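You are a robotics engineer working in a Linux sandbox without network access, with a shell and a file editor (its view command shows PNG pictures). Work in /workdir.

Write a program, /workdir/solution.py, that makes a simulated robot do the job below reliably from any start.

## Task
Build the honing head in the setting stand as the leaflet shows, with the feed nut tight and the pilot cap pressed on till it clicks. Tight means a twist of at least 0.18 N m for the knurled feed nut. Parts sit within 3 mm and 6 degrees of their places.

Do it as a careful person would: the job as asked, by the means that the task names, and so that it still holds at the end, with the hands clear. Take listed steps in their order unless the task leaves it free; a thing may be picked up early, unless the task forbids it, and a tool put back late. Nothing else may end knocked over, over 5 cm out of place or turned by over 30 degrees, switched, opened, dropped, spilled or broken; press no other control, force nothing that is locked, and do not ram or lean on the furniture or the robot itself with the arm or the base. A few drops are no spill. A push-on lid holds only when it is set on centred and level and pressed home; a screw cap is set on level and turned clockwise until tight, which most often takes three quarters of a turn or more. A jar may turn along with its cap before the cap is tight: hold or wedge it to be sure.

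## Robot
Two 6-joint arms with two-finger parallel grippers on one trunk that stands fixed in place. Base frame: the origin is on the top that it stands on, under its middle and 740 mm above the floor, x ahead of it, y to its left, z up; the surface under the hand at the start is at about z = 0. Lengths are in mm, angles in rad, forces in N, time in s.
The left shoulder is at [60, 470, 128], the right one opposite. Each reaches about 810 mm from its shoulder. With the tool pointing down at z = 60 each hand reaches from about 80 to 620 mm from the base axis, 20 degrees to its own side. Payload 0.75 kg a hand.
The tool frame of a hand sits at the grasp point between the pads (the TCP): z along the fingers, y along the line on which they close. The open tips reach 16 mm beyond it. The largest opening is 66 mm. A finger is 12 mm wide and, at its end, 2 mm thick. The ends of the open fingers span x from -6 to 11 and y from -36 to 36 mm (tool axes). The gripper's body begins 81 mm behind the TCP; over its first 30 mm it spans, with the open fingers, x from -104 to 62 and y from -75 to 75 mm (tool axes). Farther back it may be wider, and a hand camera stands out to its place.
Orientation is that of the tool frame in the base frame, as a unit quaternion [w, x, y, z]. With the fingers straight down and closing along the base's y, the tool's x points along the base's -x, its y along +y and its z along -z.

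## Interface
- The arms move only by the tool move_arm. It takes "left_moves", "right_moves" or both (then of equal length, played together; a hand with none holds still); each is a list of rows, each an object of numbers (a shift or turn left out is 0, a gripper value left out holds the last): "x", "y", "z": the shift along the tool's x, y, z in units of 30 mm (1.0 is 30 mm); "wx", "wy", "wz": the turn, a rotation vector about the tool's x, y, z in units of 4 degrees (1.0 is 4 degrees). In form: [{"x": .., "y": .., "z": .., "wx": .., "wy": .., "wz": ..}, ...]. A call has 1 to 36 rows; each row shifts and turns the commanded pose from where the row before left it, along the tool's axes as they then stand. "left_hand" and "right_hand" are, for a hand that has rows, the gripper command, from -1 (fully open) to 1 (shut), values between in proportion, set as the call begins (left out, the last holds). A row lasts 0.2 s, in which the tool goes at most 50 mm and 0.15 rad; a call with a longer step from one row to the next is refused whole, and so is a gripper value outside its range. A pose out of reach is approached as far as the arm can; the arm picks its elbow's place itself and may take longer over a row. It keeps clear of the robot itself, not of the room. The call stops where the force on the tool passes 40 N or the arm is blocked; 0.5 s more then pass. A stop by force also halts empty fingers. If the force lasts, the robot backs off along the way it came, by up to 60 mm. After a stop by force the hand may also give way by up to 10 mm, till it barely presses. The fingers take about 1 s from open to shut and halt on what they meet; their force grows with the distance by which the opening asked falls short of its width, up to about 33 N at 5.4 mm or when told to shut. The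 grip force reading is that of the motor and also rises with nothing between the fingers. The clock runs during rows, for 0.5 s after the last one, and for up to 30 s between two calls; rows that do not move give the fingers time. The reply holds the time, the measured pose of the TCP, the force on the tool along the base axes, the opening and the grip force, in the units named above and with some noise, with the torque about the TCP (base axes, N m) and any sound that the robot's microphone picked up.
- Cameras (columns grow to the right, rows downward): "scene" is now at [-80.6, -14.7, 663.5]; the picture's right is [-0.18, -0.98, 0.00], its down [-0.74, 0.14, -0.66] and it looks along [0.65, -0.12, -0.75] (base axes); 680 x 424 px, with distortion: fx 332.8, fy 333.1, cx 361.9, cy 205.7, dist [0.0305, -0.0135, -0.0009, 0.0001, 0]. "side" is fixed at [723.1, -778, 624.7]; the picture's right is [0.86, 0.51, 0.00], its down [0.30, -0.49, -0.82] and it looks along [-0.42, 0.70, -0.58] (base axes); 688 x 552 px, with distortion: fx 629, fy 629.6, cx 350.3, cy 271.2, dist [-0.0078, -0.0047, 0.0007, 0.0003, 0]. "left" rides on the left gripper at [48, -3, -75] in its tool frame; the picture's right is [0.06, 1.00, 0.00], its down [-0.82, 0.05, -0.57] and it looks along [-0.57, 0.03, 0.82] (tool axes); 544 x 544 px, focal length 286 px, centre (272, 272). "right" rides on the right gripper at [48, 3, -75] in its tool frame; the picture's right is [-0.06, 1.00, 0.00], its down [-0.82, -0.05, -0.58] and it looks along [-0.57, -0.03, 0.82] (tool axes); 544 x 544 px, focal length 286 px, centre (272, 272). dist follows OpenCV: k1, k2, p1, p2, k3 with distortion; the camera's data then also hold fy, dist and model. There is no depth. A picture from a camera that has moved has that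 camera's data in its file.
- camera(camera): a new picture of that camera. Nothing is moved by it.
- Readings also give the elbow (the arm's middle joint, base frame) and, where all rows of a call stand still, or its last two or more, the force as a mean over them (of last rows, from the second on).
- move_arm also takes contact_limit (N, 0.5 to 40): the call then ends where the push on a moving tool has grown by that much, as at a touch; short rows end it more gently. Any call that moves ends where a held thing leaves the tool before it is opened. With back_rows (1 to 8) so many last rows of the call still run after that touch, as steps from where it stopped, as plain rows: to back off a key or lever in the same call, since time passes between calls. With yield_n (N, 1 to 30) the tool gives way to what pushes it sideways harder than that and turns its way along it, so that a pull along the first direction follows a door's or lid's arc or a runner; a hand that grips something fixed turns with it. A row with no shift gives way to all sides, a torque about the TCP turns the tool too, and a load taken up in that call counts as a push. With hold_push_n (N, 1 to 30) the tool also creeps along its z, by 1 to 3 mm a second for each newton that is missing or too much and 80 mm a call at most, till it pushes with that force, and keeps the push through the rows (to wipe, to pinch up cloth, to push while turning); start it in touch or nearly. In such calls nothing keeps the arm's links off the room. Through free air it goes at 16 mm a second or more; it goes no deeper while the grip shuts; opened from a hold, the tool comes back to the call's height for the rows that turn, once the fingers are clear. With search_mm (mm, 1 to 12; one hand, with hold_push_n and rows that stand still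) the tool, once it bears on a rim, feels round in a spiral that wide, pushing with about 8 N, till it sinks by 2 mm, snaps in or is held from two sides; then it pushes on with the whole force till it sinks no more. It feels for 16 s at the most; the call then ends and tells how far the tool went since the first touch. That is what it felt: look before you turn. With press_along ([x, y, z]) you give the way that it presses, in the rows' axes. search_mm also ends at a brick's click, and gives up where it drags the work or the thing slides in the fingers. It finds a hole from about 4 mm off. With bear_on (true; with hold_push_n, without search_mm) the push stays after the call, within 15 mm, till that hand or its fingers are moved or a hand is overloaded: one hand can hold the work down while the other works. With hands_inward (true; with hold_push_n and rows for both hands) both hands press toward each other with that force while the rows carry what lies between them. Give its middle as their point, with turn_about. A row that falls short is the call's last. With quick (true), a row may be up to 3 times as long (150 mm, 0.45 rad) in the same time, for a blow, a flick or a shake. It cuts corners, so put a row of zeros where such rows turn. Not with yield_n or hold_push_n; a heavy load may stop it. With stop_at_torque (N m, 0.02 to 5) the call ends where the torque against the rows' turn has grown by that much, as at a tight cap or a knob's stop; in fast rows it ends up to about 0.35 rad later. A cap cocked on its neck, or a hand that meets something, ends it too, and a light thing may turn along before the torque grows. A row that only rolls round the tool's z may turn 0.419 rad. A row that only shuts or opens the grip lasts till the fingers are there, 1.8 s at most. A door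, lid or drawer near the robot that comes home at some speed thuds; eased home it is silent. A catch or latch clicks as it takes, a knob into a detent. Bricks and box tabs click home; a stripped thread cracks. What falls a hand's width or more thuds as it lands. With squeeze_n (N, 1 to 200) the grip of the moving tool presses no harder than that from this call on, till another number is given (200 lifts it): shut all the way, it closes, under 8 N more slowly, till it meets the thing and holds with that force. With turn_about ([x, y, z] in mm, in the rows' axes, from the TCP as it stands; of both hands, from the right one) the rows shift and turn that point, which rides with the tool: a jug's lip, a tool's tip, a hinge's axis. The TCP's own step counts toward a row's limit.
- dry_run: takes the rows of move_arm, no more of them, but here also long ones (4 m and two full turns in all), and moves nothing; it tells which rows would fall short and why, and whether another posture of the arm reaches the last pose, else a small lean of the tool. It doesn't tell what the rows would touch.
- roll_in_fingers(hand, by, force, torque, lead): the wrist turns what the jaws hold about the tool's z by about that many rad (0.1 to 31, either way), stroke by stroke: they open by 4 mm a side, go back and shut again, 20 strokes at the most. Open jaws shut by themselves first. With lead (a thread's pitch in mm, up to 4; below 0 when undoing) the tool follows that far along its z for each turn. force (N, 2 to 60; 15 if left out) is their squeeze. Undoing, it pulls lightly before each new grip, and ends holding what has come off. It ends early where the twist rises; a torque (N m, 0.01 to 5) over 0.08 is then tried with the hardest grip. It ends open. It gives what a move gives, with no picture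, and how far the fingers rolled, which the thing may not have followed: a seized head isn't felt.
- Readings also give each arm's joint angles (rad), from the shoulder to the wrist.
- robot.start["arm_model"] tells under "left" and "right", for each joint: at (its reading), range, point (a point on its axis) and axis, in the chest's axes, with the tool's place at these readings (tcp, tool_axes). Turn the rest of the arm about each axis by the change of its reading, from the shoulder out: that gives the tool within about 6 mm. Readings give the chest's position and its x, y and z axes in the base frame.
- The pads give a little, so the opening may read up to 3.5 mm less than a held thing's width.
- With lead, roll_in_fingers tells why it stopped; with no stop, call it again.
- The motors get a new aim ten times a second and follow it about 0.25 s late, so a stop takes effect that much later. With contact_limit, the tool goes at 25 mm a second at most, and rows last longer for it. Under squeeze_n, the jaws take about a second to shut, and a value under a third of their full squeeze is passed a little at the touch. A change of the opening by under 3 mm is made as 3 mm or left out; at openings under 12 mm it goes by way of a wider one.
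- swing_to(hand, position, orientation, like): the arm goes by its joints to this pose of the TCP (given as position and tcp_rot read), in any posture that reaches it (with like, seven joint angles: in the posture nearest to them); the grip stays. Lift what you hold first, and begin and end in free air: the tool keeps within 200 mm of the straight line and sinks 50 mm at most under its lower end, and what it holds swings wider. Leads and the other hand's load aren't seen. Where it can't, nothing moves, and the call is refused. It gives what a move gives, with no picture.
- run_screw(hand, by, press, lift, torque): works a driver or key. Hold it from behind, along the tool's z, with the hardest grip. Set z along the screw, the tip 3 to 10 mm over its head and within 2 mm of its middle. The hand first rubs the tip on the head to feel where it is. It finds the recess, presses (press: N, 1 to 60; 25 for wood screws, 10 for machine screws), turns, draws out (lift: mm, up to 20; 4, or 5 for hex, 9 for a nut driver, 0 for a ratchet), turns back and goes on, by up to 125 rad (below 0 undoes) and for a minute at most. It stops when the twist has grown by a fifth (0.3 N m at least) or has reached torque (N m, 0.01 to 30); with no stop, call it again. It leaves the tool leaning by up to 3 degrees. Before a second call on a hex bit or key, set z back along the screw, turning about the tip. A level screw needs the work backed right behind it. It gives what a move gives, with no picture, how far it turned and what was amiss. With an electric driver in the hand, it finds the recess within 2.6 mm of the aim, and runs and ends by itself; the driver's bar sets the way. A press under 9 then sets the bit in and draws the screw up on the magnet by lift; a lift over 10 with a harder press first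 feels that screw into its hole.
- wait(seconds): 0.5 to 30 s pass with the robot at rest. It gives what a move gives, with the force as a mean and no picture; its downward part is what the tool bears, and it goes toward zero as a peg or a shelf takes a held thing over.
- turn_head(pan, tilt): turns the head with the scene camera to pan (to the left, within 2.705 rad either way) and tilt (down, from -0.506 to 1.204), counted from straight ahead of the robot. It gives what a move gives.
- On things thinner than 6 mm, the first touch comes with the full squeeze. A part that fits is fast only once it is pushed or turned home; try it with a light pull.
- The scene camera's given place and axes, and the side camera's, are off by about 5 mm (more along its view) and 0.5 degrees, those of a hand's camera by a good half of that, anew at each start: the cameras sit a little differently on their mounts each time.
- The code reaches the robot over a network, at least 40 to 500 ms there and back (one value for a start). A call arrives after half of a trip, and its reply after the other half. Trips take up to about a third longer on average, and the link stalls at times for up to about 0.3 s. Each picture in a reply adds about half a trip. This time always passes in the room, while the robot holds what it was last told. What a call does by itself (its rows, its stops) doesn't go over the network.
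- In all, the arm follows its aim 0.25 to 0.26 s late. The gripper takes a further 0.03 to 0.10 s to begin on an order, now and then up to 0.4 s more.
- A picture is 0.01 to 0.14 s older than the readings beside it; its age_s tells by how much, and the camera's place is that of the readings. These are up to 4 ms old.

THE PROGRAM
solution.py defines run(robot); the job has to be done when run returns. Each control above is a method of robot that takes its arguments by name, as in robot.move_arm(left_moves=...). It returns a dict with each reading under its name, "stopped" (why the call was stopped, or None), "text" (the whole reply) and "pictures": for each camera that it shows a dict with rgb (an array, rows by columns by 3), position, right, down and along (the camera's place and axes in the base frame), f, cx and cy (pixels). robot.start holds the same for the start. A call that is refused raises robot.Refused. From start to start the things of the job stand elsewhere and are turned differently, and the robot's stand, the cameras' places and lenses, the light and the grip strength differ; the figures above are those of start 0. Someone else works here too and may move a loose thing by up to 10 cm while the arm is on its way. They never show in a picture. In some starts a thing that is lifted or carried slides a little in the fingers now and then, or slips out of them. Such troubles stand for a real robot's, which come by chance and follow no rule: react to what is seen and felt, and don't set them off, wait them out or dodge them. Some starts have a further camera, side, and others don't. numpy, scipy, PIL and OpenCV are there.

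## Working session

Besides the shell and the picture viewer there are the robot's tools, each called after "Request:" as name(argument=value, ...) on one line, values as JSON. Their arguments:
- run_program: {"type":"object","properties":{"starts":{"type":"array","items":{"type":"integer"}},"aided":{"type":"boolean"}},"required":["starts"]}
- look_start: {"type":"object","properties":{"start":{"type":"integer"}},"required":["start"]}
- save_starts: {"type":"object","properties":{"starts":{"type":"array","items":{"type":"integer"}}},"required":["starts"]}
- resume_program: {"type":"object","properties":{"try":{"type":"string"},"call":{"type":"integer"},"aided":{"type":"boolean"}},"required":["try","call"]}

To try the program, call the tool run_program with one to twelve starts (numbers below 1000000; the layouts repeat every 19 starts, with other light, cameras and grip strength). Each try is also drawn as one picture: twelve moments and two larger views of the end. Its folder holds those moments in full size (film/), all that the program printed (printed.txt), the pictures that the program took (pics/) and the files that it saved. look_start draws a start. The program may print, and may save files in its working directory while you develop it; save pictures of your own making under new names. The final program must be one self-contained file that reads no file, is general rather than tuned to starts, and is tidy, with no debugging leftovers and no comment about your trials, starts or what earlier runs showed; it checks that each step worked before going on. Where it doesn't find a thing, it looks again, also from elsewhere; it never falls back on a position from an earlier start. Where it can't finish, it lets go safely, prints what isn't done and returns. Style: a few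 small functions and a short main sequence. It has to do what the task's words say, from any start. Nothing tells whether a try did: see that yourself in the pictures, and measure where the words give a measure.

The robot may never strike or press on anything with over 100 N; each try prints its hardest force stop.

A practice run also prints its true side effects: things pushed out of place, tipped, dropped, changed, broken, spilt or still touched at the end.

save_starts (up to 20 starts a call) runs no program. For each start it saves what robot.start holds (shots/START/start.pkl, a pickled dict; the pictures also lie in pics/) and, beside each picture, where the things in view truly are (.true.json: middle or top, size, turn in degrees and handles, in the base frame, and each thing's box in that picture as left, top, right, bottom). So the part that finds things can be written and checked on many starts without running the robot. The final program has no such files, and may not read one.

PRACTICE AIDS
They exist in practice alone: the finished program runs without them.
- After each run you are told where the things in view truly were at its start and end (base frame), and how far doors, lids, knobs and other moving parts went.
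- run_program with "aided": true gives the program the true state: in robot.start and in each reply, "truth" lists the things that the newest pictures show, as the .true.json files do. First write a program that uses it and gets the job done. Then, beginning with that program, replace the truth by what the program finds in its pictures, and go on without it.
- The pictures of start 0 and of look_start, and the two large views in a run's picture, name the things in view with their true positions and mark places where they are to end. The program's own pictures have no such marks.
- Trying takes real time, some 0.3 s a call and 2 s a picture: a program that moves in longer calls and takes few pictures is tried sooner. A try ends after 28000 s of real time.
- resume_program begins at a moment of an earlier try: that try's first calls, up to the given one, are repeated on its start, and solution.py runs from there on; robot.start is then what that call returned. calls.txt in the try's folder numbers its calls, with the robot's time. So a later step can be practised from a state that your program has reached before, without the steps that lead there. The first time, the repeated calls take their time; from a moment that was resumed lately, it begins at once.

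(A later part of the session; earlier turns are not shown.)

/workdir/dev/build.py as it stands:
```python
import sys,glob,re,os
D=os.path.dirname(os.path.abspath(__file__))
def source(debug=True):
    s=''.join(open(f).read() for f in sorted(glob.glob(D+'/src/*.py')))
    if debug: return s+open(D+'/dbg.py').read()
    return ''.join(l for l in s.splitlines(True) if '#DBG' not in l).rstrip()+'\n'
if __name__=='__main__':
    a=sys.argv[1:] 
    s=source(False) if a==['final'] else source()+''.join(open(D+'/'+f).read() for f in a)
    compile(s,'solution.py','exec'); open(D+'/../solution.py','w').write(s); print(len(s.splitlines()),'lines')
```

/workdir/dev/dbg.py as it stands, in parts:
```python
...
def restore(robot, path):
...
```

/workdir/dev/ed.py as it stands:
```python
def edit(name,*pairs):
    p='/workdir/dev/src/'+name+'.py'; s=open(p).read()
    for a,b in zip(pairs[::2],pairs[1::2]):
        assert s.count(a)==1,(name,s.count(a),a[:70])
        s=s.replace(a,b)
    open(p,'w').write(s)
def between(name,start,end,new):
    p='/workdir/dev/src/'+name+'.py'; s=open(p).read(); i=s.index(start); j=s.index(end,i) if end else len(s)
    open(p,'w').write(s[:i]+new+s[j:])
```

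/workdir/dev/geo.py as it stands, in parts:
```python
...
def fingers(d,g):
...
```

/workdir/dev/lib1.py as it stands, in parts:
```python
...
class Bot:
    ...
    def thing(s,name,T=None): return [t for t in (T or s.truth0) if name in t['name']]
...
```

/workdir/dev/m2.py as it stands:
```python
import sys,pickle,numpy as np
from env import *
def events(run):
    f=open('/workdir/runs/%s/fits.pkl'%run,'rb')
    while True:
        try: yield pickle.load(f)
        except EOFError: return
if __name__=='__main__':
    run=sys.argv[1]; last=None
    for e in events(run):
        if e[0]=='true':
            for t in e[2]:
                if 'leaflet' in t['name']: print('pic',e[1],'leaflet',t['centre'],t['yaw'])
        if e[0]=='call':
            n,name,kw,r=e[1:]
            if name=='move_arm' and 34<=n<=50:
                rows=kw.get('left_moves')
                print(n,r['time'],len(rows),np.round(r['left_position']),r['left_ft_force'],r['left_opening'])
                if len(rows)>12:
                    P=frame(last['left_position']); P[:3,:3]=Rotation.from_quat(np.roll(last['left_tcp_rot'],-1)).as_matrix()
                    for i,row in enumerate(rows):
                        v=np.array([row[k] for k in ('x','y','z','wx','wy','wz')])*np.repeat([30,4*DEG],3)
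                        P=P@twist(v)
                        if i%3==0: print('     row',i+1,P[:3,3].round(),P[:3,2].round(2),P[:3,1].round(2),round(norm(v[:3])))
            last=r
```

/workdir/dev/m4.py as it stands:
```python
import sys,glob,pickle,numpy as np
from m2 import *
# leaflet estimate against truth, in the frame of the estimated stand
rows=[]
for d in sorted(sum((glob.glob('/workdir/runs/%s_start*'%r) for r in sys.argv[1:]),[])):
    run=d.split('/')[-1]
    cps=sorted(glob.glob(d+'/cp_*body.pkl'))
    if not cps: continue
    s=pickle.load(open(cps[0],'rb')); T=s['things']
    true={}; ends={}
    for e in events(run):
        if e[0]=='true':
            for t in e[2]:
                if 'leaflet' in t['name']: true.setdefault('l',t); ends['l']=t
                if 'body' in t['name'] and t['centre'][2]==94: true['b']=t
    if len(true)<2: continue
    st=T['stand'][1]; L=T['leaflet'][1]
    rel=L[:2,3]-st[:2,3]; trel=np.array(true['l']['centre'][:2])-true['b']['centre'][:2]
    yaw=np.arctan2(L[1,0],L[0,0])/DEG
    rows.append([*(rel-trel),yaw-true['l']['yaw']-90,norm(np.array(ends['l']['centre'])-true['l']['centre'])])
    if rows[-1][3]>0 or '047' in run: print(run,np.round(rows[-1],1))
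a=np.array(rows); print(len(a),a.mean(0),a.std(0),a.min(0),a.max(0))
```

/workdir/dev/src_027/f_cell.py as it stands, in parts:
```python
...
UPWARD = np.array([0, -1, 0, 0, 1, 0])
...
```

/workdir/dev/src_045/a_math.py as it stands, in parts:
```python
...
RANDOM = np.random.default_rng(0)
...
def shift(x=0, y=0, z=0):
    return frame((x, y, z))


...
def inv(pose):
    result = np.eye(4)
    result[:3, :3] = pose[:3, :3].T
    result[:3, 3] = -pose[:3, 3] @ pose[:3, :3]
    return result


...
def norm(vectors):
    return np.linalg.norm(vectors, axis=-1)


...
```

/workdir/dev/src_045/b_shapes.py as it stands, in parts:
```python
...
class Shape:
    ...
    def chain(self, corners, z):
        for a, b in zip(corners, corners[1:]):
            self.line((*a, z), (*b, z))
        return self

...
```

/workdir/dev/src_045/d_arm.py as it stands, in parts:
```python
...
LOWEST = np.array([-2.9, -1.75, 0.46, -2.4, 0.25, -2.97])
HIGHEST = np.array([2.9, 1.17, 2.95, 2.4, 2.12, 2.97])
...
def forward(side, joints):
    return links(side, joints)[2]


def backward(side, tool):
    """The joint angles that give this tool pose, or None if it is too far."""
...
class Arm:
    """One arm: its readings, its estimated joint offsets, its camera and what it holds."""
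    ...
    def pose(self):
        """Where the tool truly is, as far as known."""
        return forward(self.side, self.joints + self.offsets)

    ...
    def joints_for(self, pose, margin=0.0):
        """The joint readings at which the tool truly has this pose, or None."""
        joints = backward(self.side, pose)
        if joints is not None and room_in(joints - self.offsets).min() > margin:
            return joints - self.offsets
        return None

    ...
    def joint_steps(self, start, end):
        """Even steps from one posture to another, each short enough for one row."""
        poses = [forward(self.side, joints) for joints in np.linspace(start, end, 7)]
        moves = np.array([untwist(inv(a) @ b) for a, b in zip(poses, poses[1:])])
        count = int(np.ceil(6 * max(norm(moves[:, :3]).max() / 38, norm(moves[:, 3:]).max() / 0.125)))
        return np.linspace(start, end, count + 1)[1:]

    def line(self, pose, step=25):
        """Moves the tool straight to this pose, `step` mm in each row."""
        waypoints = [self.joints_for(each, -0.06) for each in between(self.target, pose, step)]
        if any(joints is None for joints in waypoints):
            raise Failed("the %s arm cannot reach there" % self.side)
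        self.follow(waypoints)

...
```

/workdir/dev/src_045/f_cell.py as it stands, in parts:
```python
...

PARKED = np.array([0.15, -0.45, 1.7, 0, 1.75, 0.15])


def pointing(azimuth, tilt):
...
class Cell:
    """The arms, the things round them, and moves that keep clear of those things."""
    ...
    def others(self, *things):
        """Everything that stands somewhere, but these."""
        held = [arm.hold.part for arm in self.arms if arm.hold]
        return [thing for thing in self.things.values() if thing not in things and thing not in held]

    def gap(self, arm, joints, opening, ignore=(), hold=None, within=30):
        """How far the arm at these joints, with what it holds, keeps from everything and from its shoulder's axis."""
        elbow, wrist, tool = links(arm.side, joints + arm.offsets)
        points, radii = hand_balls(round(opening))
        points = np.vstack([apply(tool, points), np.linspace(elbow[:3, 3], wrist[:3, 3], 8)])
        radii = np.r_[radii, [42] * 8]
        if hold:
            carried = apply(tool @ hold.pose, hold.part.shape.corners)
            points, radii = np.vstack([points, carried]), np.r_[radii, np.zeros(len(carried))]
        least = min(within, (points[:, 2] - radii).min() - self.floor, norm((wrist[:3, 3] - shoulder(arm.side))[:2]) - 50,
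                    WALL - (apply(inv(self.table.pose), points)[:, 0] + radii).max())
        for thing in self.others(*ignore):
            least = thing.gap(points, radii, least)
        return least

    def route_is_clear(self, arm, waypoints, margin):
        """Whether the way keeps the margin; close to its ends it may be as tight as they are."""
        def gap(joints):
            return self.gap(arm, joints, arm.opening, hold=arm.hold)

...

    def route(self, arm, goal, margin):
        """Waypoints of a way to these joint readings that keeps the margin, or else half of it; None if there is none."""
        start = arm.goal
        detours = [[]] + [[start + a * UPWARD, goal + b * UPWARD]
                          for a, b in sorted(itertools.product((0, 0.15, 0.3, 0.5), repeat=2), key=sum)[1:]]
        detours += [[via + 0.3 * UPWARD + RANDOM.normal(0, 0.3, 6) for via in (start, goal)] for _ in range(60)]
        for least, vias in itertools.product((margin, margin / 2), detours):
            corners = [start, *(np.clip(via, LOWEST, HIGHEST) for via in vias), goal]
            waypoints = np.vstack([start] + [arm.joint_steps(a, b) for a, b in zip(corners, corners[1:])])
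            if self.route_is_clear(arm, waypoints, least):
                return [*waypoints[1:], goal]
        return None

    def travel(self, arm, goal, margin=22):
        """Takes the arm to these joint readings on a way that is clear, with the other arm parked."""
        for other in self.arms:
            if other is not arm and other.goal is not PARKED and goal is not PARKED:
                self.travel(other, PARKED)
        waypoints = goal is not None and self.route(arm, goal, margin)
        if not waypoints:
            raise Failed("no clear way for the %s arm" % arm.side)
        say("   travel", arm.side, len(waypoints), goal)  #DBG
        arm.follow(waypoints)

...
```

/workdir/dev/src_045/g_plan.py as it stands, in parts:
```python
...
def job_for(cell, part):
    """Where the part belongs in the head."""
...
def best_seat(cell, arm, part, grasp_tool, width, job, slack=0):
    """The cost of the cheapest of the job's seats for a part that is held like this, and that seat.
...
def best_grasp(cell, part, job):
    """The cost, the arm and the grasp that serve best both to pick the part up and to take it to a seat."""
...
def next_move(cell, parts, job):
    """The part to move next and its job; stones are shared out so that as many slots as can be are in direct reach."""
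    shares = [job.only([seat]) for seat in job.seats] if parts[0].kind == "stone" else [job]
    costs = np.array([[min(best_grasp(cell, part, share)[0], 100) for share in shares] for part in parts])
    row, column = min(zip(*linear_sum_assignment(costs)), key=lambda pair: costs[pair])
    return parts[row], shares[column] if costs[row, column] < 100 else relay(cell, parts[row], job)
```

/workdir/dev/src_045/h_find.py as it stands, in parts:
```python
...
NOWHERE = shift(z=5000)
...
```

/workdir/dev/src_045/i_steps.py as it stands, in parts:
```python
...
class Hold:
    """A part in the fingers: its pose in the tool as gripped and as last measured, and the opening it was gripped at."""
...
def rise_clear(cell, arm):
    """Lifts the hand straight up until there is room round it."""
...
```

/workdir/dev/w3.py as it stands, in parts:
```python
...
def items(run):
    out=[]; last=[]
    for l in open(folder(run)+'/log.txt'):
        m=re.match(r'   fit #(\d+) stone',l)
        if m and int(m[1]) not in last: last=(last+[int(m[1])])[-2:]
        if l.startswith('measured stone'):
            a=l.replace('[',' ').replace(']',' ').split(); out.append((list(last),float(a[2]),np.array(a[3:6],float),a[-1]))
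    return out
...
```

```bash
cd /workdir/dev; cat > p1.py <<'E'
from ed import *
edit('d_arm','''    def line(self, pose, step=25):
''','''    def level_way(self, goal, rise):
        """Postures on a way to the goal that goes up by `rise` at first, but only a third of it over its higher end."""
        postures = np.linspace(self.goal, goal, 7)
        poses = [forward(self.side, joints) for joints in postures]
        ends = poses[0][2, 3], poses[-1][2, 3]
        heights = np.minimum(np.linspace(*ends, 7) + rise, max(ends) + rise / 3)
        vias = [backward(self.side, shift(z=height - pose[2, 3]) @ pose) for pose, height in zip(poses, heights)]
        return [via for via in vias if via is not None]

    def line(self, pose, step=25):
''')
between('f_cell','    def route(self, arm, goal, margin):','    def travel(','''    def route(self, arm, goal, margin):
        """Waypoints of a way to these joint readings that keeps the margin, or else half of it; None if there is none.

        A part is carried as low as can be, since it may slip from the fingers.
        """
        def way(vias):
            corners = [arm.goal, *(np.clip(via, LOWEST, HIGHEST) for via in vias), goal]
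            return np.vstack([arm.goal] + [arm.joint_steps(a, b) for a, b in zip(corners, corners[1:])])

        def highest(vias):
            return max(forward(arm.side, joints)[2, 3] for joints in way(vias)) + 2 * len(way(vias))

        detours = [[]] + [[arm.goal + a * UPWARD, goal + b * UPWARD]
                          for a, b in sorted(itertools.product((0, 0.15, 0.3, 0.5), repeat=2), key=sum)[1:]]
        if arm.hold:
            detours = sorted(detours + [arm.level_way(goal, rise) for rise in (45, 90, 150, 220, 300)], key=highest)
        detours += [[via + 0.3 * UPWARD + RANDOM.normal(0, 0.3, 6) for via in (arm.goal, goal)] for _ in range(60)]
        for least, waypoints in ((least, way(vias)) for least in (margin, margin / 2) for vias in detours):
            if self.route_is_clear(arm, waypoints, least):
                return [*waypoints[1:], goal]
        return None

''')
edit('f_cell','''            least = thing.gap(points, radii, least)
''','''            least = thing.gap(points, radii + LEAFLET_DOUBT * (thing.kind == "leaflet" and not self.retrying), least)
''')
edit('f_cell','''PARKED = np.array([0.15, -0.45, 1.7, 0, 1.75, 0.15])
''','''PARKED = np.array([0.15, -0.45, 1.7, 0, 1.75, 0.15])
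LEAFLET_DOUBT = 10
''')
E
cat ed.py; python3 p1.py; sed -n 50,90p src/f_cell.py
cat > m5.py <<'E'
import sys,glob,time,pickle,re,numpy as np,collections
from env import *
def old_route(self, arm, goal, margin):
    start = arm.goal
    detours = [[]] + [[start + a * UPWARD, goal + b * UPWARD] for a, b in sorted(itertools.product((0, 0.15, 0.3, 0.5), repeat=2), key=sum)[1:]]
    detours += [[via + 0.3 * UPWARD + RANDOM.normal(0, 0.3, 6) for via in (start, goal)] for _ in range(60)]
    for least, vias in itertools.product((margin, margin / 2), detours):
        corners = [start, *(np.clip(via, LOWEST, HIGHEST) for via in vias), goal]
        waypoints = np.vstack([start] + [arm.joint_steps(a, b) for a, b in zip(corners, corners[1:])])
        if self.route_is_clear(arm, waypoints, least): return [*waypoints[1:], goal]
Arm.hindrance=lambda *a:0
def load(f):
    class R: pass
    cell=restore(R(),f)
    for t in cell.things.values():
        if t.pose[2,3]==5000: t.pose=NOWHERE
    return cell
def case(cell,kind):
    stand=cell.things['stand']; cell.floor=0; cell.retrying=False
    parts=[t for t in cell.others() if t.kind==kind and t.base is not stand]
    part,job=next_move(cell,parts,job_for(cell,parts[0])); cost,arm,grasp=best_grasp(cell,part,job)
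    if cost==np.inf: return None
    arm.joints=arm.goal=arm.joints_for(part.pose@grasp.tool); arm.opening=grasp.width-1; arm.hold=Hold(arm,part,grasp)
    arm.line=lambda pose,step=0: setattr(arm,'goal',arm.joints_for(pose,-1))
    arm.line(shift(z=52)@arm.target); rise_clear(cell,arm); hold=arm.hold
    seat=best_seat(cell,arm,part,inv(hold.pose),hold.width,job,slack=1.5)[1]
    goal=arm.joints_for(shift(z=job.hover)@job.anchor.pose@seat@inv(hold.pose),-0.03); res=[]
    for f in (old_route,Cell.route):
        t=time.process_time(); w=f(cell,arm,goal,22); t=time.process_time()-t
        z=np.array([forward(arm.side,j)[2,3] for j in w]); gaps=[cell.gap(arm,j,arm.opening,hold=hold,within=80) for j in w[2:-3]] or [80]
        res+=[len(w),z.max(),z.mean(),min(gaps),t*10]
    return res+[z[-1],cost]
if __name__=='__main__':
    KINDS=['body']+['stone']*4+['cone','cup','spring','washer','nut',None,'cap']; out=collections.defaultdict(list)
    for d in sorted(sum((glob.glob('/workdir/runs/%s*'%r) for r in sys.argv[1:]),[])):
        cps=[f for f in sorted(glob.glob(d+'/cp_*.pkl')) if not re.search('again|trouble',f)]
        for f,kind in zip(cps,KINDS):
            if not kind: continue
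            try: r=case(load(f),kind)
            except Failed as e: print(f,e); continue
            if r is None: print(f,'none'); continue
            out[kind].append(r)
            if r[6]>r[10]+90 or r[8]<15: print(f[14:],kind,np.round(r),flush=True)
    for k,v in out.items():
        print(k,len(v),'rows,zmax,zmean,gap,t(old) | new | zend,cost')
        for q in (0,50,90,100): print('   ',q,np.percentile(v,q,axis=0).round())
E
OMP_NUM_THREADS=1 timeout 560 python3 m5.py 042_start10[0-5] > o1.txt 2>&1 &
OMP_NUM_THREADS=1 timeout 560 python3 m5.py 042_start10[6-9] 042_start11 > o2.txt 2>&1; wait; cat o1.txt o2.txt
```

```text
def edit(name,*pairs):
    p='/workdir/dev/src/'+name+'.py'; s=open(p).read()
    for a,b in zip(pairs[::2],pairs[1::2]):
        assert s.count(a)==1,(name,s.count(a),a[:70])
        s=s.replace(a,b)
    open(p,'w').write(s)
def between(name,start,end,new):
    p='/workdir/dev/src/'+name+'.py'; s=open(p).read(); i=s.index(start); j=s.index(end,i) if end else len(s)
    open(p,'w').write(s[:i]+new+s[j:])

    def route_is_clear(self, arm, waypoints, margin):
        """Whether the way keeps the margin; close to its ends it may be as tight as they are."""
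        def gap(joints):
            return self.gap(arm, joints, arm.opening, hold=arm.hold)

        tips = np.array([forward(arm.side, joints)[:3, 3] for joints in waypoints])
        needed = np.minimum(gap(waypoints[0]) + 0.2 * norm(tips - tips[0]), gap(waypoints[-1]) + 0.2 * norm(tips - tips[-1]))
        return all(gap(waypoints[index]) >= min(margin, needed[index] - 1) for index in RANDOM.permutation(len(tips)))

    def route(self, arm, goal, margin):
        """Waypoints of a way to these joint readings that keeps the margin, or else half of it; None if there is none.

        A part is carried as low as can be, since it may slip from the fingers.
        """
        def way(vias):
            corners = [arm.goal, *(np.clip(via, LOWEST, HIGHEST) for via in vias), goal]
            return np.vstack([arm.goal] + [arm.joint_steps(a, b) for a, b in zip(corners, corners[1:])])

        def highest(vias):
            return max(forward(arm.side, joints)[2, 3] for joints in way(vias)) + 2 * len(way(vias))

        detours = [[]] + [[arm.goal + a * UPWARD, goal + b * UPWARD]
                          for a, b in sorted(itertools.product((0, 0.15, 0.3, 0.5), repeat=2), key=sum)[1:]]
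        if arm.hold:
            detours = sorted(detours + [arm.level_way(goal, rise) for rise in (45, 90, 150, 220, 300)], key=highest)
        detours += [[via + 0.3 * UPWARD + RANDOM.normal(0, 0.3, 6) for via in (arm.goal, goal)] for _ in range(60)]
        for least, waypoints in ((least, way(vias)) for least in (margin, margin / 2) for vias in detours):
            if self.route_is_clear(arm, waypoints, least):
                return [*waypoints[1:], goal]
        return None

    def travel(self, arm, goal, margin=22):
        """Takes the arm to these joint readings on a way that is clear, with the other arm parked."""
        for other in self.arms:
            if other is not arm and other.goal is not PARKED and goal is not PARKED:
                self.travel(other, PARKED)
        waypoints = goal is not None and self.route(arm, goal, margin)
        if not waypoints:
            raise Failed("no clear way for the %s arm" % arm.side)
        say("   travel", arm.side, len(waypoints), goal)  #DBG
/workdir/runs/042_start100/cp_318_spring.pkl no grasp fits it
042_start101/cp_092_stone.pkl stone [ 38. 565. 318.  43.   5.  25. 317. 268.  32.   4. 217.   2.]
/workdir/runs/042_start101/cp_315_spring.pkl no grasp fits it
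042_start102/cp_115_stone.pkl stone [ 39. 203. 162.  34.   5.  38. 358. 249.  36.   6. 203.   3.]
042_start103/cp_105_stone.pkl stone [ 44. 658. 380.  38.   7.  39. 425. 343.  41.   9. 206.   2.]
/workdir/runs/042_start103/cp_343_spring.pkl no grasp fits it
042_start103/cp_381_washer.pkl nut [ 38. 299. 282.  27.   2.  38. 299. 282.  27.   4. 208.   4.]
042_start104/cp_095_stone.pkl stone [ 30. 504. 367.  34.   4.  29. 341. 225.  55.   7. 209.   3.]
042_start104/cp_288_cone.pkl cup [ 43. 557. 384.  59.   4.  32. 500. 296.  30.   5. 218.   2.]
/workdir/runs/042_start104/cp_360_spring.pkl no grasp fits it
042_start105/cp_094_stone.pkl stone [ 43. 639. 344.  35.   8.  36. 356. 204.  41.   8. 202.   2.]
042_start105/cp_132_stone.pkl stone [ 43. 449. 372.  32.   8.  44. 412. 264.  37.   9. 209.   4.]
body 6 rows,zmax,zmean,gap,t(old) | new | zend,cost
    0 [  6. 152. 148.  25.   0.   6. 152. 148.  25.   1. 148.   0.]
    50 [ 12. 200. 175.  29.   0.  14. 169. 167.  31.   2. 154.   1.]
    90 [ 14. 222. 183.  44.   0.  16. 185. 177.  44.   2. 160.   2.]
    100 [ 14. 225. 185.  48.   0.  16. 188. 183.  44.   2. 161.   2.]
stone 24 rows,zmax,zmean,gap,t(old) | new | zend,cost
    0 [  7. 185. 139.  15.   0.   7. 135. 133.  15.   1. 113.   1.]
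    50 [ 26. 206. 176.  33.   1.  22. 206. 179.  32.   2. 205.   2.]
    90 [ 42. 547. 360.  40.   8.  37. 358. 260.  41.   8. 210.   4.]
    100 [ 44. 658. 380.  47.   8.  44. 425. 343.  55.  10. 217.   5.]
cone 6 rows,zmax,zmean,gap,t(old) | new | zend,cost
    0 [10. 74. 69. 24.  0. 10. 74. 69. 25.  1. 61.  2.]
    50 [ 12. 315. 242.  33.   0.  10. 250. 221.  33.   1. 250.   2.]
    90 [ 17. 346. 263.  41.   1.  16. 260. 224.  48.   2. 252.   9.]
    100 [ 19. 372. 280.  44.   1.  19. 265. 225.  56.   2. 253.  11.]
cup 6 rows,zmax,zmean,gap,t(old) | new | zend,cost
    0 [ 11. 278. 202.  30.   0.  10. 214. 178.  26.   1. 214.   2.]
    50 [ 12. 281. 204.  37.   0.  12. 216. 183.  30.   2. 215.   2.]
    90 [ 28. 421. 295.  50.   2.  22. 359. 242.  40.   4. 218.   2.]
    100 [ 43. 557. 384.  59.   4.  32. 500. 296.  40.   5. 218.   2.]
spring 6 rows,zmax,zmean,gap,t(old) | new | zend,cost
    0 [ 11. 219. 202.  23.   0.   9. 215. 182.  23.   1. 208.   2.]
    50 [ 12. 282. 208.  40.   1.  10. 219. 188.  36.   2. 216.   2.]
    90 [ 32. 426. 278.  57.   3.  21. 228. 196.  47.   2. 219.   4.]
    100 [ 35. 563. 346.  61.   4.  30. 232. 202.  54.   2. 219.   7.]
nut 6 rows,zmax,zmean,gap,t(old) | new | zend,cost
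    0 [ 6. 79. 73. 27.  0.  6. 79. 73. 27.  1. 66.  1.]
    50 [ 14. 280. 201.  46.   1.  14. 216. 180.  41.   2. 213.   3.]
    90 [ 28. 291. 242.  64.   1.  27. 264. 238.  43.   3. 216.   4.]
    100 [ 38. 299. 282.  73.   2.  38. 299. 282.  43.   4. 217.   5.]
cap 6 rows,zmax,zmean,gap,t(old) | new | zend,cost
    0 [ 13. 154. 120.  34.   0.  14. 124. 113.  29.   1.  61.   2.]
    50 [ 16. 267. 155.  47.   1.  20. 216. 173.  38.   2. 214.   5.]
    90 [ 24. 280. 182.  61.   1.  25. 231. 180.  47.   3. 217.  10.]
    100 [ 27. 287. 206.  72.   1.  28. 232. 181.  51.   3. 217.  10.]
washer 2 rows,zmax,zmean,gap,t(old) | new | zend,cost
    0 [ 14. 279. 197.  55.   0.  14. 213. 186.  48.   2. 213.   6.]
    50 [ 14. 281. 198.  56.   0.  14. 214. 188.  50.   2. 214.   6.]
    90 [ 15. 282. 199.  56.   1.  15. 215. 189.  51.   2. 215.   6.]
    100 [ 15. 282. 199.  56.   1.  15. 215. 190.  52.   2. 215.   6.]
042_start106/cp_157_stone.pkl stone [ 53. 378. 279.  47.   5.  35. 360. 296.  22.   8. 209.   3.]
/workdir/runs/042_start106/cp_347_spring.pkl no grasp fits it
042_start107/cp_095_stone.pkl stone [ 49. 457. 314.  42.   4.  38. 357. 299.  26.   7. 212.   2.]
/workdir/runs/042_start107/cp_315_spring.pkl no grasp fits it
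042_start108/cp_100_stone.pkl stone [ 41. 597. 361.  39.   5.  36. 593. 366.  32.   8. 213.   2.]
/workdir/runs/042_start108/cp_348_spring.pkl no grasp fits it
042_start109/cp_132_stone.pkl stone [ 23. 303. 265.  53.   7.  34. 331. 207.  45.   7. 206.   2.]
042_start110/cp_091_stone.pkl stone [ 36. 358. 286.  54.   7.  35. 322. 245.  16.   7. 211.   2.]
042_start110/cp_168_stone.pkl stone [ 32. 204. 150.  13.   1.  32. 204. 150.  13.   2. 204.   3.]
042_start111/cp_098_stone.pkl stone [ 30. 324. 210.  36.   5.  32. 346. 260.  50.   7. 207.   2.]
042_start111/cp_163_stone.pkl stone [ 33. 208. 151.  15.   1.  33. 208. 151.  15.   2. 208.   3.]
body 6 rows,zmax,zmean,gap,t(old) | new | zend,cost
    0 [  6. 137.  98.  22.   0.   6. 137.  98.  22.   1.  66.   0.]
    50 [  8. 156. 150.  36.   0.   8. 156. 150.  36.   1. 155.   0.]
    90 [ 10. 197. 172.  62.   0.  10. 172. 166.  54.   1. 157.   3.]
    100 [ 11. 219. 178.  64.   0.  11. 176. 166.  64.   1. 158.   5.]
stone 24 rows,zmax,zmean,gap,t(old) | new | zend,cost
    0 [ 10. 203. 150.  13.   0.  10. 203. 150.  13.   1. 198.   2.]
    50 [ 22. 233. 190.  29.   1.  28. 222. 195.  27.   2. 208.   2.]
    90 [ 49. 392. 306.  49.   6.  35. 354. 285.  41.   7. 214.   4.]
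    100 [ 53. 597. 361.  54.   7.  38. 593. 366.  50.   8. 216.   9.]
cone 6 rows,zmax,zmean,gap,t(old) | new | zend,cost
    0 [  7. 254. 214.  25.   0.   7. 251. 210.  23.   1. 251.   2.]
    50 [ 12. 315. 241.  48.   1.  13. 254. 218.  43.   2. 252.   2.]
    90 [ 17. 345. 254.  67.   1.  16. 261. 226.  54.   2. 254.   2.]
    100 [ 19. 371. 264.  71.   1.  18. 268. 227.  58.   2. 254.   2.]
cup 6 rows,zmax,zmean,gap,t(old) | new | zend,cost
    0 [ 11. 278. 202.  24.   0.   9. 214. 180.  22.   1. 214.   2.]
    50 [ 15. 303. 229.  29.   1.  14. 227. 186.  30.   2. 216.   2.]
    90 [ 30. 420. 283.  57.   3.  21. 262. 218.  38.   2. 218.   3.]
    100 [ 40. 509. 327.  57.   4.  23. 280. 225.  40.   3. 218.   4.]
spring 6 rows,zmax,zmean,gap,t(old) | new | zend,cost
    0 [ 12. 127. 106.  19.   0.  11. 120. 104.  19.   2.  59.   2.]
    50 [ 14. 282. 204.  39.   1.  14. 216. 183.  31.   2. 215.   3.]
    90 [ 16. 291. 214.  69.   1.  16. 226. 191.  45.   2. 218.  13.]
    100 [ 17. 300. 221.  69.   1.  16. 232. 194.  50.   2. 218.  15.]
nut 6 rows,zmax,zmean,gap,t(old) | new | zend,cost
    0 [ 10. 224. 197.  24.   0.  10. 216. 183.  23.   2. 213.   1.]
    50 [ 12. 278. 203.  41.   0.  12. 221. 188.  41.   2. 216.   1.]
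    90 [ 22. 281. 211.  46.   1.  22. 230. 204.  55.   2. 218.   3.]
    100 [ 32. 282. 215.  48.   1.  32. 233. 215.  56.   2. 218.   4.]
cap 5 rows,zmax,zmean,gap,t(old) | new | zend,cost
    0 [ 11. 270. 177.  25.   0.  11. 218. 177.  24.   2. 209.   2.]
    50 [ 22. 278. 205.  35.   1.  22. 229. 200.  35.   2. 218.   2.]
    90 [ 26. 317. 227.  53.   1.  27. 257. 215.  50.   3. 220.  11.]
    100 [ 28. 331. 229.  56.   1.  30. 270. 218.  56.   3. 222.  15.]
washer 3 rows,zmax,zmean,gap,t(old) | new | zend,cost
    0 [ 12. 277. 194.  55.   0.  11. 211. 180.  47.   2. 211.   3.]
    50 [ 14. 279. 195.  57.   0.  14. 212. 186.  54.   2. 212.   6.]
    90 [ 14. 279. 201.  62.   0.  14. 213. 188.  57.   2. 213.   7.]
    100 [ 14. 279. 202.  64.   0.  14. 214. 188.  58.   2. 214.   8.]
```

```bash
cd /workdir/dev; cat > p2.py <<'E'
from ed import *
between('d_arm','    def level_way(','    def line(','''    def level_way(self, goal, rise):
        """Postures on a straight way to the goal, the hand pointing down, that begins by going up `rise` and then stays low."""
        poses = np.array([forward(self.side, joints) for joints in np.linspace(self.goal, goal, 7)])
        for pose, even in zip(poses, np.linspace(poses[0], poses[-1], 7)):
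            pose[:3, :3] = Rotation.align_vectors(even[:3, 2], pose[:3, 2])[0].as_matrix() @ pose[:3, :3]
            pose[:3, 3] = even[:3, 3]
        poses[:, 2, 3] = np.minimum(poses[:, 2, 3] + rise, poses[:, 2, 3].max() + rise / 3)
        return [joints for joints in (backward(self.side, pose) for pose in poses) if joints is not None]

''')
E
python3 p2.py; python3 -c "import scipy; print(scipy.__version__)"; sed -i "s/KINDS=\['body'\]+\['stone'\]\*4+\['cone','cup','spring','washer'/KINDS=['body']+['stone']*4+['cone','cup','spring',None/" m5.py
OMP_NUM_THREADS=1 timeout 560 python3 m5.py 042_start10[0-5] > o1.txt 2>&1 &
OMP_NUM_THREADS=1 timeout 560 python3 m5.py 042_start10[6-9] 042_start11 047 036_start185 035_start166 > o2.txt 2>&1; wait; cat o1.txt o2.txt | grep -v "^    0 "
```

```text
1.16.1
042_start101/cp_092_stone.pkl stone [ 41. 433. 341.  45.   4.  26. 317. 284.  40.   5. 217.   2.]
042_start102/cp_115_stone.pkl stone [ 29. 380. 273.  49.   4.  33. 332. 214.  41.   7. 203.   3.]
042_start103/cp_105_stone.pkl stone [ 34. 334. 257.  30.   5.  33. 354. 280.  39.   6. 206.   2.]
042_start103/cp_381_washer.pkl nut [ 38. 299. 282.  27.   2.  38. 299. 282.  27.   3. 208.   4.]
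042_start104/cp_095_stone.pkl stone [ 25. 280. 217.  45.   5.  34. 527. 393.  34.   7. 209.   3.]
042_start104/cp_288_cone.pkl cup [ 24. 473. 316.  59.   3.  37. 569. 374.  48.   5. 218.   2.]
042_start105/cp_094_stone.pkl stone [ 38. 462. 262.  38.   5.  36. 448. 322.  49.   7. 202.   2.]
042_start105/cp_132_stone.pkl stone [ 45. 415. 303.  56.   6.  60. 584. 473.  30.   7. 209.   4.]
body 6 rows,zmax,zmean,gap,t(old) | new | zend,cost
    50 [ 12. 200. 175.  29.   0.  14. 169. 167.  30.   1. 154.   1.]
    90 [ 14. 222. 183.  44.   0.  15. 178. 171.  44.   2. 160.   2.]
    100 [ 14. 225. 185.  48.   0.  15. 183. 172.  44.   2. 161.   2.]
stone 24 rows,zmax,zmean,gap,t(old) | new | zend,cost
    50 [ 23. 206. 179.  33.   1.  21. 206. 179.  31.   2. 205.   2.]
    90 [ 40. 428. 294.  45.   6.  35. 420. 311.  41.   7. 210.   4.]
    100 [ 52. 471. 358.  56.   8.  60. 584. 473.  49.   8. 217.   5.]
cone 6 rows,zmax,zmean,gap,t(old) | new | zend,cost
    50 [ 12. 315. 242.  33.   0.  10. 250. 221.  33.   1. 250.   2.]
    90 [ 17. 346. 263.  41.   1.  16. 260. 224.  48.   2. 252.   9.]
    100 [ 19. 372. 280.  44.   1.  19. 265. 225.  56.   2. 253.  11.]
cup 6 rows,zmax,zmean,gap,t(old) | new | zend,cost
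    50 [ 12. 281. 204.  37.   0.  12. 216. 183.  35.   2. 215.   2.]
    90 [ 18. 379. 261.  50.   2.  24. 394. 281.  44.   3. 218.   2.]
    100 [ 24. 473. 316.  59.   3.  37. 569. 374.  48.   5. 218.   2.]
spring 6 rows,zmax,zmean,gap,t(old) | new | zend,cost
    50 [ 12. 282. 208.  40.   1.  10. 219. 188.  36.   2. 216.   2.]
    90 [ 30. 381. 256.  64.   3.  21. 228. 196.  47.   2. 219.   4.]
    100 [ 30. 474. 301.  75.   4.  30. 232. 202.  54.   2. 219.   7.]
nut 6 rows,zmax,zmean,gap,t(old) | new | zend,cost
    50 [ 14. 280. 201.  46.   1.  14. 216. 180.  41.   2. 213.   3.]
    90 [ 28. 291. 242.  64.   1.  27. 264. 238.  43.   3. 216.   4.]
    100 [ 38. 299. 282.  73.   2.  38. 299. 282.  43.   3. 217.   5.]
cap 6 rows,zmax,zmean,gap,t(old) | new | zend,cost
    50 [ 16. 267. 155.  47.   1.  18. 216. 173.  35.   2. 214.   5.]
    90 [ 24. 280. 182.  61.   1.  25. 231. 180.  47.   2. 217.  10.]
    100 [ 27. 287. 206.  72.   1.  28. 232. 181.  51.   2. 217.  10.]
035_start166/cp_146_stone.pkl stone [ 32. 294. 240.  29.   5.  48. 551. 284.  32.  10. 207.   2.]
036_start185/cp_127_stone.pkl stone [ 32. 245. 217.  40.   5.  38. 541. 360.  32.   9. 206.   2.]
036_start185/cp_195_stone.pkl stone [ 33. 213. 152.  15.   1.  33. 213. 152.  15.   2. 213.   3.]
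042_start106/cp_122_stone.pkl stone [ 33. 390. 288.  47.   5.  31. 306. 228.  47.   7. 203.   2.]
042_start106/cp_157_stone.pkl stone [ 42. 445. 352.  49.   6.  50. 450. 364.  34.   7. 209.   3.]
042_start107/cp_095_stone.pkl stone [ 27. 376. 263.  28.   9.  35. 507. 282.  49.   9. 212.   2.]
042_start108/cp_100_stone.pkl stone [ 46. 688. 412.  36.   5.  33. 326. 256.  37.   7. 213.   2.]
042_start110/cp_091_stone.pkl stone [ 30. 284. 231.  53.   4.  42. 594. 386.  40.   7. 211.   2.]
042_start110/cp_168_stone.pkl stone [ 32. 204. 150.  13.   1.  32. 204. 150.  13.   2. 204.   3.]
042_start111/cp_098_stone.pkl stone [ 42. 474. 251.  30.   5.  39. 503. 315.  34.   8. 207.   2.]
042_start111/cp_163_stone.pkl stone [ 33. 208. 151.  15.   1.  33. 208. 151.  15.   2. 208.   3.]
body 9 rows,zmax,zmean,gap,t(old) | new | zend,cost
    50 [  8. 155. 147.  47.   0.   8. 155. 147.  44.   1. 153.   1.]
    90 [ 10. 185. 169.  61.   0.  10. 170. 165.  54.   1. 157.   7.]
    100 [ 11. 219. 178.  64.   0.  11. 176. 166.  64.   2. 158.   7.]
stone 33 rows,zmax,zmean,gap,t(old) | new | zend,cost
    50 [ 22. 219. 187.  29.   1.  26. 218. 187.  27.   2. 208.   2.]
    90 [ 42. 468. 340.  46.   6.  39. 506. 309.  38.   7. 214.   3.]
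    100 [ 52. 688. 412.  54.   9.  50. 594. 386.  49.  10. 216.   9.]
cone 8 rows,zmax,zmean,gap,t(old) | new | zend,cost
    50 [ 12. 316. 241.  56.   1.  12. 254. 220.  46.   2. 252.   2.]
    90 [ 16. 334. 249.  66.   1.  16. 258. 226.  52.   2. 254.   2.]
    100 [ 19. 371. 264.  71.   1.  18. 268. 227.  58.   2. 254.   2.]
cup 8 rows,zmax,zmean,gap,t(old) | new | zend,cost
    50 [ 15. 303. 229.  29.   1.  14. 228. 187.  30.   2. 216.   2.]
    90 [ 37. 418. 295.  43.   5.  24. 269. 228.  38.   3. 218.   4.]
    100 [ 38. 443. 350.  57.   5.  27. 280. 237.  40.   3. 218.   4.]
spring 8 rows,zmax,zmean,gap,t(old) | new | zend,cost
    50 [ 14. 282. 203.  56.   1.  14. 219. 183.  38.   2. 216.   2.]
    90 [ 16. 288. 212.  69.   1.  16. 224. 190.  44.   2. 218.  12.]
    100 [ 17. 300. 221.  69.   1.  16. 232. 194.  50.   2. 218.  15.]
nut 8 rows,zmax,zmean,gap,t(old) | new | zend,cost
    50 [ 12. 279. 203.  39.   0.  10. 217. 187.  54.   2. 216.   1.]
    90 [ 19. 281. 209.  45.   1.  19. 228. 199.  56.   2. 218.   2.]
    100 [ 32. 282. 215.  48.   1.  32. 233. 215.  56.   2. 218.   4.]
cap 7 rows,zmax,zmean,gap,t(old) | new | zend,cost
    50 [ 22. 280. 205.  49.   1.  22. 232. 183.  40.   2. 216.   2.]
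    90 [ 25. 310. 227.  69.   1.  26. 250. 213.  48.   3. 220.   9.]
    100 [ 28. 331. 229.  69.   1.  30. 270. 218.  56.   4. 222.  15.]
```

```bash
cd /workdir/dev; cat > m6.py <<'E'
from m5 import *
def probe(cell,arm,goal,margin):
    print(' start',arm.goal,'goal',goal)
    for rise in (45,90,150,220):
        corners=[arm.goal,*(np.clip(v,LOWEST,HIGHEST) for v in arm.level_way(goal,rise)),goal]
        w=np.vstack([arm.goal]+[arm.joint_steps(a,b) for a,b in zip(corners,corners[1:])])
        g=np.array([cell.gap(arm,j,arm.opening,hold=arm.hold) for j in w]); tips=np.array([forward(arm.side,j)[:3,3] for j in w])
        need=np.minimum(np.minimum(g[0]+0.2*norm(tips-tips[0]),g[-1]+0.2*norm(tips-tips[-1]))-1,margin)
        print('  ',rise,len(w),'ends',g[0].round(),g[-1].round(),' '.join('%d:%.0f<%.0f'%(i,g[i],need[i]) for i in np.flatnonzero(g<need)))
    return [goal]*8
Cell.route=probe
import m5; m5.old_route=lambda c,a,g,m:[g]*8
for f in ['036_start185/cp_127_stone','035_start166/cp_146_stone','042_start105/cp_132_stone','042_start110/cp_091_stone','042_start104/cp_095_stone','042_start106/cp_157_stone','042_start104/cp_288_cone']:
    print(f); case(load('/workdir/runs/'+f+'.pkl'),'stone' if 'stone' in f else 'cup')
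E
OMP_NUM_THREADS=1 python3 m6.py | cut -c1-200
```

```text
036_start185/cp_127_stone
 start [ 0.8   0.14  1.9   0.4   1.6  -2.48] goal [ 1.22  0.29  1.39  0.25  0.85 -0.51]
   45 22 ends 30.0 8.0 18:7<14 19:0<12 20:8<10
   90 23 ends 30.0 8.0 19:12<16 20:1<14 21:9<13
   150 25 ends 30.0 8.0 23:10<12
   220 26 ends 30.0 8.0 24:12<15
035_start166/cp_146_stone
 start [ 0.8   0.14  1.9   0.4   1.6  -2.48] goal [ 1.22  0.29  1.39  0.24  0.85 -0.5 ]
   45 22 ends 30.0 8.0 18:7<14 19:0<12 20:8<10
   90 23 ends 30.0 8.0 19:12<16 20:1<14 21:9<13
   150 25 ends 30.0 8.0 23:10<12
   220 26 ends 30.0 8.0 24:12<15
042_start105/cp_132_stone
 start [ 1.34  0.75  0.85 -0.51  1.4   1.4 ] goal [ 0.78  0.65  0.75  0.42  2.06 -2.2 ]
   45 34 ends 30.0 8.0 22:18<19 23:14<18 24:11<17 25:9<16 26:7<15 27:6<14 28:6<13 29:7<12 30:8<11 31:9<10 32:9<10
   90 32 ends 30.0 8.0 20:19<20 21:15<19 22:12<18 23:10<17 24:9<16 25:7<16 26:10<15 27:13<14
   150 31 ends 30.0 8.0 13:21<22 14:15<22 15:10<22 16:5<22 17:0<22 18:-2<22 19:-2<22 20:-0<21 21:1<20 22:3<19 23:5<17 24:6<16 25:7<15 26:8<13 27:9<12 28:9<10 29:9<9
   220 31 ends 30.0 8.0 13:21<22 14:15<22 15:10<22 16:5<22 17:0<22 18:-2<22 19:-2<22 20:-0<21 21:1<20 22:3<19 23:5<17 24:6<16 25:7<15 26:8<13 27:9<12 28:9<10 29:9<9
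042_start110/cp_091_stone
 start [ 0.59  0.11  2.    0.48  1.73 -2.59] goal [ 1.15  0.22  1.54  0.53  0.73 -0.65]
   45 22 ends 30.0 8.0 18:13<15 19:-0<12 20:9<10
   90 23 ends 30.0 8.0 19:12<17 20:-0<14 21:10<13
   150 25 ends 30.0 8.0 20:19<19 23:11<12
   220 24 ends 30.0 8.0 22:12<15
042_start104/cp_095_stone
 start [ 0.52  0.58  1.27  0.44  2.   -2.57] goal [ 0.93  0.71  0.75  0.54  1.08 -0.72]
   45 22 ends 30.0 8.0 18:12<15 19:0<12 20:8<10
   90 22 ends 30.0 8.0 18:12<17 19:0<14 20:9<13
   150 22 ends 30.0 8.0 19:4<14 20:1<10
   220 20 ends 30.0 8.0 1:20<22 17:14<16 18:-2<11
042_start106/cp_157_stone
 start [ 1.52  0.68  0.98 -0.54  1.46  1.58] goal [ 0.93  0.36  1.23  0.42  1.86 -2.13]
   45 34 ends 30.0 8.0 22:18<19 23:14<18 24:11<17 25:9<16 26:8<15 27:7<14 28:6<13 29:7<12 30:7<11 31:8<10 32:8<10
   90 35 ends 30.0 8.0 23:19<20 24:15<19 25:12<18 26:9<17 27:8<16 28:6<16 29:6<15 30:7<14 31:8<14 32:9<13 33:9<13
   150 33 ends 30.0 8.0 31:9<12
   220 33 ends 30.0 8.0 31:10<15
042_start104/cp_288_cone
 start [0.77 0.8  0.85 0.04 1.5  1.04] goal [0.85 0.47 0.94 0.05 1.73 0.09]
   45 16 ends 23.0 30.0 8:16<22 9:11<22 10:22<22
   90 16 ends 23.0 30.0 7:17<22 8:21<22
   150 12 ends 23.0 30.0 1:15<22 2:21<22 5:21<22
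   220 12 ends 23.0 30.0 1:15<22 2:8<22 3:16<22 5:17<22 6:8<22
```

```bash
cd /workdir/dev; cat > p3.py <<'E'
from ed import *
between('d_arm','    def level_way(','    def line(','''    def level_way(self, goal, rise, aside):
        """Postures on a low way, the hand pointing down, that goes up by `rise` and then straight to `aside` of the goal."""
        poses = np.array([forward(self.side, joints) for joints in np.linspace(self.goal, goal, 7)])
        for pose, even in zip(poses, np.linspace(poses[0], shift(*aside) @ poses[-1], 7)):
            pose[:3, :3] = Rotation.align_vectors(even[:3, 2], pose[:3, 2])[0].as_matrix() @ pose[:3, :3]
            pose[:3, 3] = even[:3, 3]
        poses[:, 2, 3] = np.minimum(poses[:, 2, 3] + rise, poses[:, 2, 3].max() + rise / 3)
        return [joints for joints in (backward(self.side, pose) for pose in poses) if joints is not None]

''')
between('f_cell','    def route(self, arm, goal, margin):','    def travel(','''    def route(self, arm, goal, margin):
        """Waypoints of a way to these joint readings that keeps the margin, or else half of it; None if there is none.

        A part may slip from the fingers, so it is carried on as low and short a way as can be.
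        """
        def risk(waypoints):
            return max(forward(arm.side, joints)[2, 3] for joints in waypoints) + 3 * len(waypoints)

        ways = [arm.way(goal, [arm.goal + a * UPWARD, goal + b * UPWARD])
                for a, b in sorted(itertools.product((0, 0.15, 0.3, 0.5), repeat=2), key=sum)]
        if arm.hold:
            options = itertools.product((45, 90, 150, 220), itertools.product((0, 45, -45), repeat=2))
            ways = sorted(ways + [arm.way(goal, arm.level_way(goal, *option)) for option in options], key=risk)
        for least in (margin, margin / 2):
            rambles = (arm.way(goal, RANDOM.normal([arm.goal, goal] + 0.3 * UPWARD, 0.3)) for _ in range(60))
            for waypoints in itertools.chain(ways, rambles):
                if self.route_is_clear(arm, waypoints, least):
                    return [*waypoints[1:], goal]
        return None

''')
edit('d_arm','''    def level_way(''','''    def way(self, goal, vias):
        """The postures, row by row, from the present one through these others to the goal."""
        corners = [self.goal, *np.clip(np.reshape(vias, (-1, 6)), LOWEST, HIGHEST), goal]
        return np.vstack([self.goal] + [self.joint_steps(a, b) for a, b in zip(corners, corners[1:])])

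    def level_way(''')
E
python3 p3.py; grep -n -A6 "def joint_steps" src/d_arm.py
OMP_NUM_THREADS=1 timeout 560 python3 m5.py 042_start10[0-5] > o1.txt 2>&1 &
OMP_NUM_THREADS=1 timeout 560 python3 m5.py 042_start10[6-9] 042_start11 047 036_start185 035_start166 > o2.txt 2>&1; wait; cat o1.txt o2.txt | grep -v "^    0 "
```

```text
187:    def joint_steps(self, start, end):
188-        """Even steps from one posture to another, each short enough for one row."""
189-        poses = [forward(self.side, joints) for joints in np.linspace(start, end, 7)]
190-        moves = np.array([untwist(inv(a) @ b) for a, b in zip(poses, poses[1:])])
191-        count = int(np.ceil(6 * max(norm(moves[:, :3]).max() / 38, norm(moves[:, 3:]).max() / 0.125)))
192-        return np.linspace(start, end, count + 1)[1:]
193-
042_start103/cp_381_washer.pkl nut [ 38. 299. 282.  27.   2.  38. 299. 282.  27.   8. 208.   4.]
042_start105/cp_132_stone.pkl stone [ 59. 441. 303.  22.   5.  33. 212. 197.  11.   4. 209.   4.]
body 6 rows,zmax,zmean,gap,t(old) | new | zend,cost
    50 [ 12. 200. 175.  29.   0.  12. 169. 167.  35.   3. 154.   1.]
    90 [ 14. 222. 183.  44.   0.  15. 178. 171.  44.   3. 160.   2.]
    100 [ 14. 225. 185.  48.   0.  15. 183. 172.  44.   3. 161.   2.]
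stone 24 rows,zmax,zmean,gap,t(old) | new | zend,cost
    50 [ 26. 206. 179.  26.   1.  21. 206. 179.  27.   3. 205.   2.]
    90 [ 36. 402. 296.  41.   6.  33. 221. 203.  43.   4. 210.   4.]
    100 [ 59. 618. 380.  48.   8.  34. 232. 209.  50.   5. 217.   5.]
cone 6 rows,zmax,zmean,gap,t(old) | new | zend,cost
    50 [ 12. 315. 242.  33.   0.  10. 250. 218.  33.   3. 250.   2.]
    90 [ 17. 346. 263.  41.   1.  16. 255. 223.  51.   3. 252.   9.]
    100 [ 19. 372. 280.  44.   1.  19. 256. 225.  62.   3. 253.  11.]
cup 6 rows,zmax,zmean,gap,t(old) | new | zend,cost
    50 [ 12. 281. 204.  37.   0.  12. 216. 183.  30.   3. 215.   2.]
    90 [ 27. 336. 259.  45.   2.  14. 225. 188.  40.   3. 218.   2.]
    100 [ 42. 388. 314.  49.   4.  17. 233. 189.  40.   4. 218.   2.]
spring 6 rows,zmax,zmean,gap,t(old) | new | zend,cost
    50 [ 12. 282. 208.  32.   1.  10. 219. 188.  36.   3. 216.   2.]
    90 [ 28. 305. 215.  50.   2.  21. 228. 196.  47.   3. 219.   4.]
    100 [ 30. 321. 219.  53.   3.  30. 232. 202.  54.   4. 219.   7.]
nut 6 rows,zmax,zmean,gap,t(old) | new | zend,cost
    50 [ 14. 280. 201.  46.   0.  14. 216. 180.  40.   3. 213.   3.]
    90 [ 28. 291. 242.  64.   1.  27. 263. 238.  43.   6. 216.   4.]
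    100 [ 38. 299. 282.  73.   2.  38. 299. 282.  43.   8. 217.   5.]
cap 6 rows,zmax,zmean,gap,t(old) | new | zend,cost
    50 [ 16. 267. 155.  47.   1.  18. 216. 173.  35.   4. 214.   5.]
    90 [ 24. 280. 182.  61.   1.  25. 231. 180.  47.   4. 217.  10.]
    100 [ 27. 287. 206.  72.   1.  28. 232. 181.  51.   4. 217.  10.]
036_start185/cp_195_stone.pkl stone [ 33. 213. 152.  15.   1.  33. 213. 152.  15.   4. 213.   3.]
042_start107/cp_127_stone.pkl stone [ 42. 354. 245.  54.   6.  33. 216. 199.  13.   4. 216.   3.]
042_start108/cp_135_stone.pkl stone [ 43. 491. 376.  29.   5.  33. 213. 197.  13.   4. 213.   3.]
042_start110/cp_168_stone.pkl stone [ 32. 204. 150.  13.   1.  32. 204. 150.  13.   3. 204.   3.]
042_start111/cp_163_stone.pkl stone [ 33. 208. 151.  15.   1.  33. 208. 151.  15.   4. 208.   3.]
body 9 rows,zmax,zmean,gap,t(old) | new | zend,cost
    50 [  8. 155. 147.  47.   0.   8. 155. 147.  44.   3. 153.   1.]
    90 [ 10. 185. 169.  61.   0.  10. 170. 165.  54.   3. 157.   7.]
    100 [ 11. 219. 178.  64.   0.  11. 176. 166.  64.   3. 158.   7.]
stone 33 rows,zmax,zmean,gap,t(old) | new | zend,cost
    50 [ 22. 219. 187.  29.   1.  23. 214. 191.  28.   3. 208.   2.]
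    90 [ 43. 403. 311.  45.   5.  33. 226. 205.  39.   4. 214.   3.]
    100 [ 56. 761. 394.  60.   7.  35. 228. 208.  48.   5. 216.   9.]
cone 8 rows,zmax,zmean,gap,t(old) | new | zend,cost
    50 [ 12. 316. 241.  56.   0.  12. 254. 220.  46.   3. 252.   2.]
    90 [ 16. 334. 249.  66.   1.  15. 258. 226.  59.   3. 254.   2.]
    100 [ 19. 371. 264.  71.   1.  18. 268. 227.  59.   3. 254.   2.]
cup 8 rows,zmax,zmean,gap,t(old) | new | zend,cost
    50 [ 15. 303. 229.  29.   1.  14. 220. 185.  28.   3. 216.   2.]
    90 [ 30. 361. 288.  45.   4.  22. 247. 212.  37.   5. 218.   4.]
    100 [ 36. 399. 327.  57.   4.  24. 280. 225.  41.   6. 218.   4.]
spring 8 rows,zmax,zmean,gap,t(old) | new | zend,cost
    50 [ 14. 282. 203.  56.   0.  14. 219. 183.  38.   3. 216.   2.]
    90 [ 16. 288. 212.  69.   1.  16. 224. 190.  44.   3. 218.  12.]
    100 [ 17. 300. 221.  69.   1.  16. 232. 194.  50.   3. 218.  15.]
nut 8 rows,zmax,zmean,gap,t(old) | new | zend,cost
    50 [ 12. 279. 203.  39.   0.  10. 217. 187.  44.   3. 216.   1.]
    90 [ 19. 281. 209.  45.   1.  19. 232. 197.  56.   3. 218.   2.]
    100 [ 32. 282. 215.  48.   1.  32. 233. 215.  56.   4. 218.   4.]
cap 7 rows,zmax,zmean,gap,t(old) | new | zend,cost
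    50 [ 22. 280. 205.  49.   1.  22. 232. 183.  40.   4. 216.   2.]
    90 [ 25. 310. 227.  69.   1.  26. 250. 213.  48.   6. 220.   9.]
    100 [ 28. 331. 229.  69.   1.  30. 270. 218.  56.   8. 222.  15.]
```

```bash
cd /workdir/dev; cp -r src src_048
python3 build.py final && python3 chk.py; python3 build.py
```

```text
1997 lines
[] 130
unused ['_', '__init__', 'run']
undefined set()
longest [(19, 'find_fixtures'), (19, 'route'), (19, 'tighten'), (20, 'fit'), (21, 'seeds'), (32, 'sight')]
2096 lines
```

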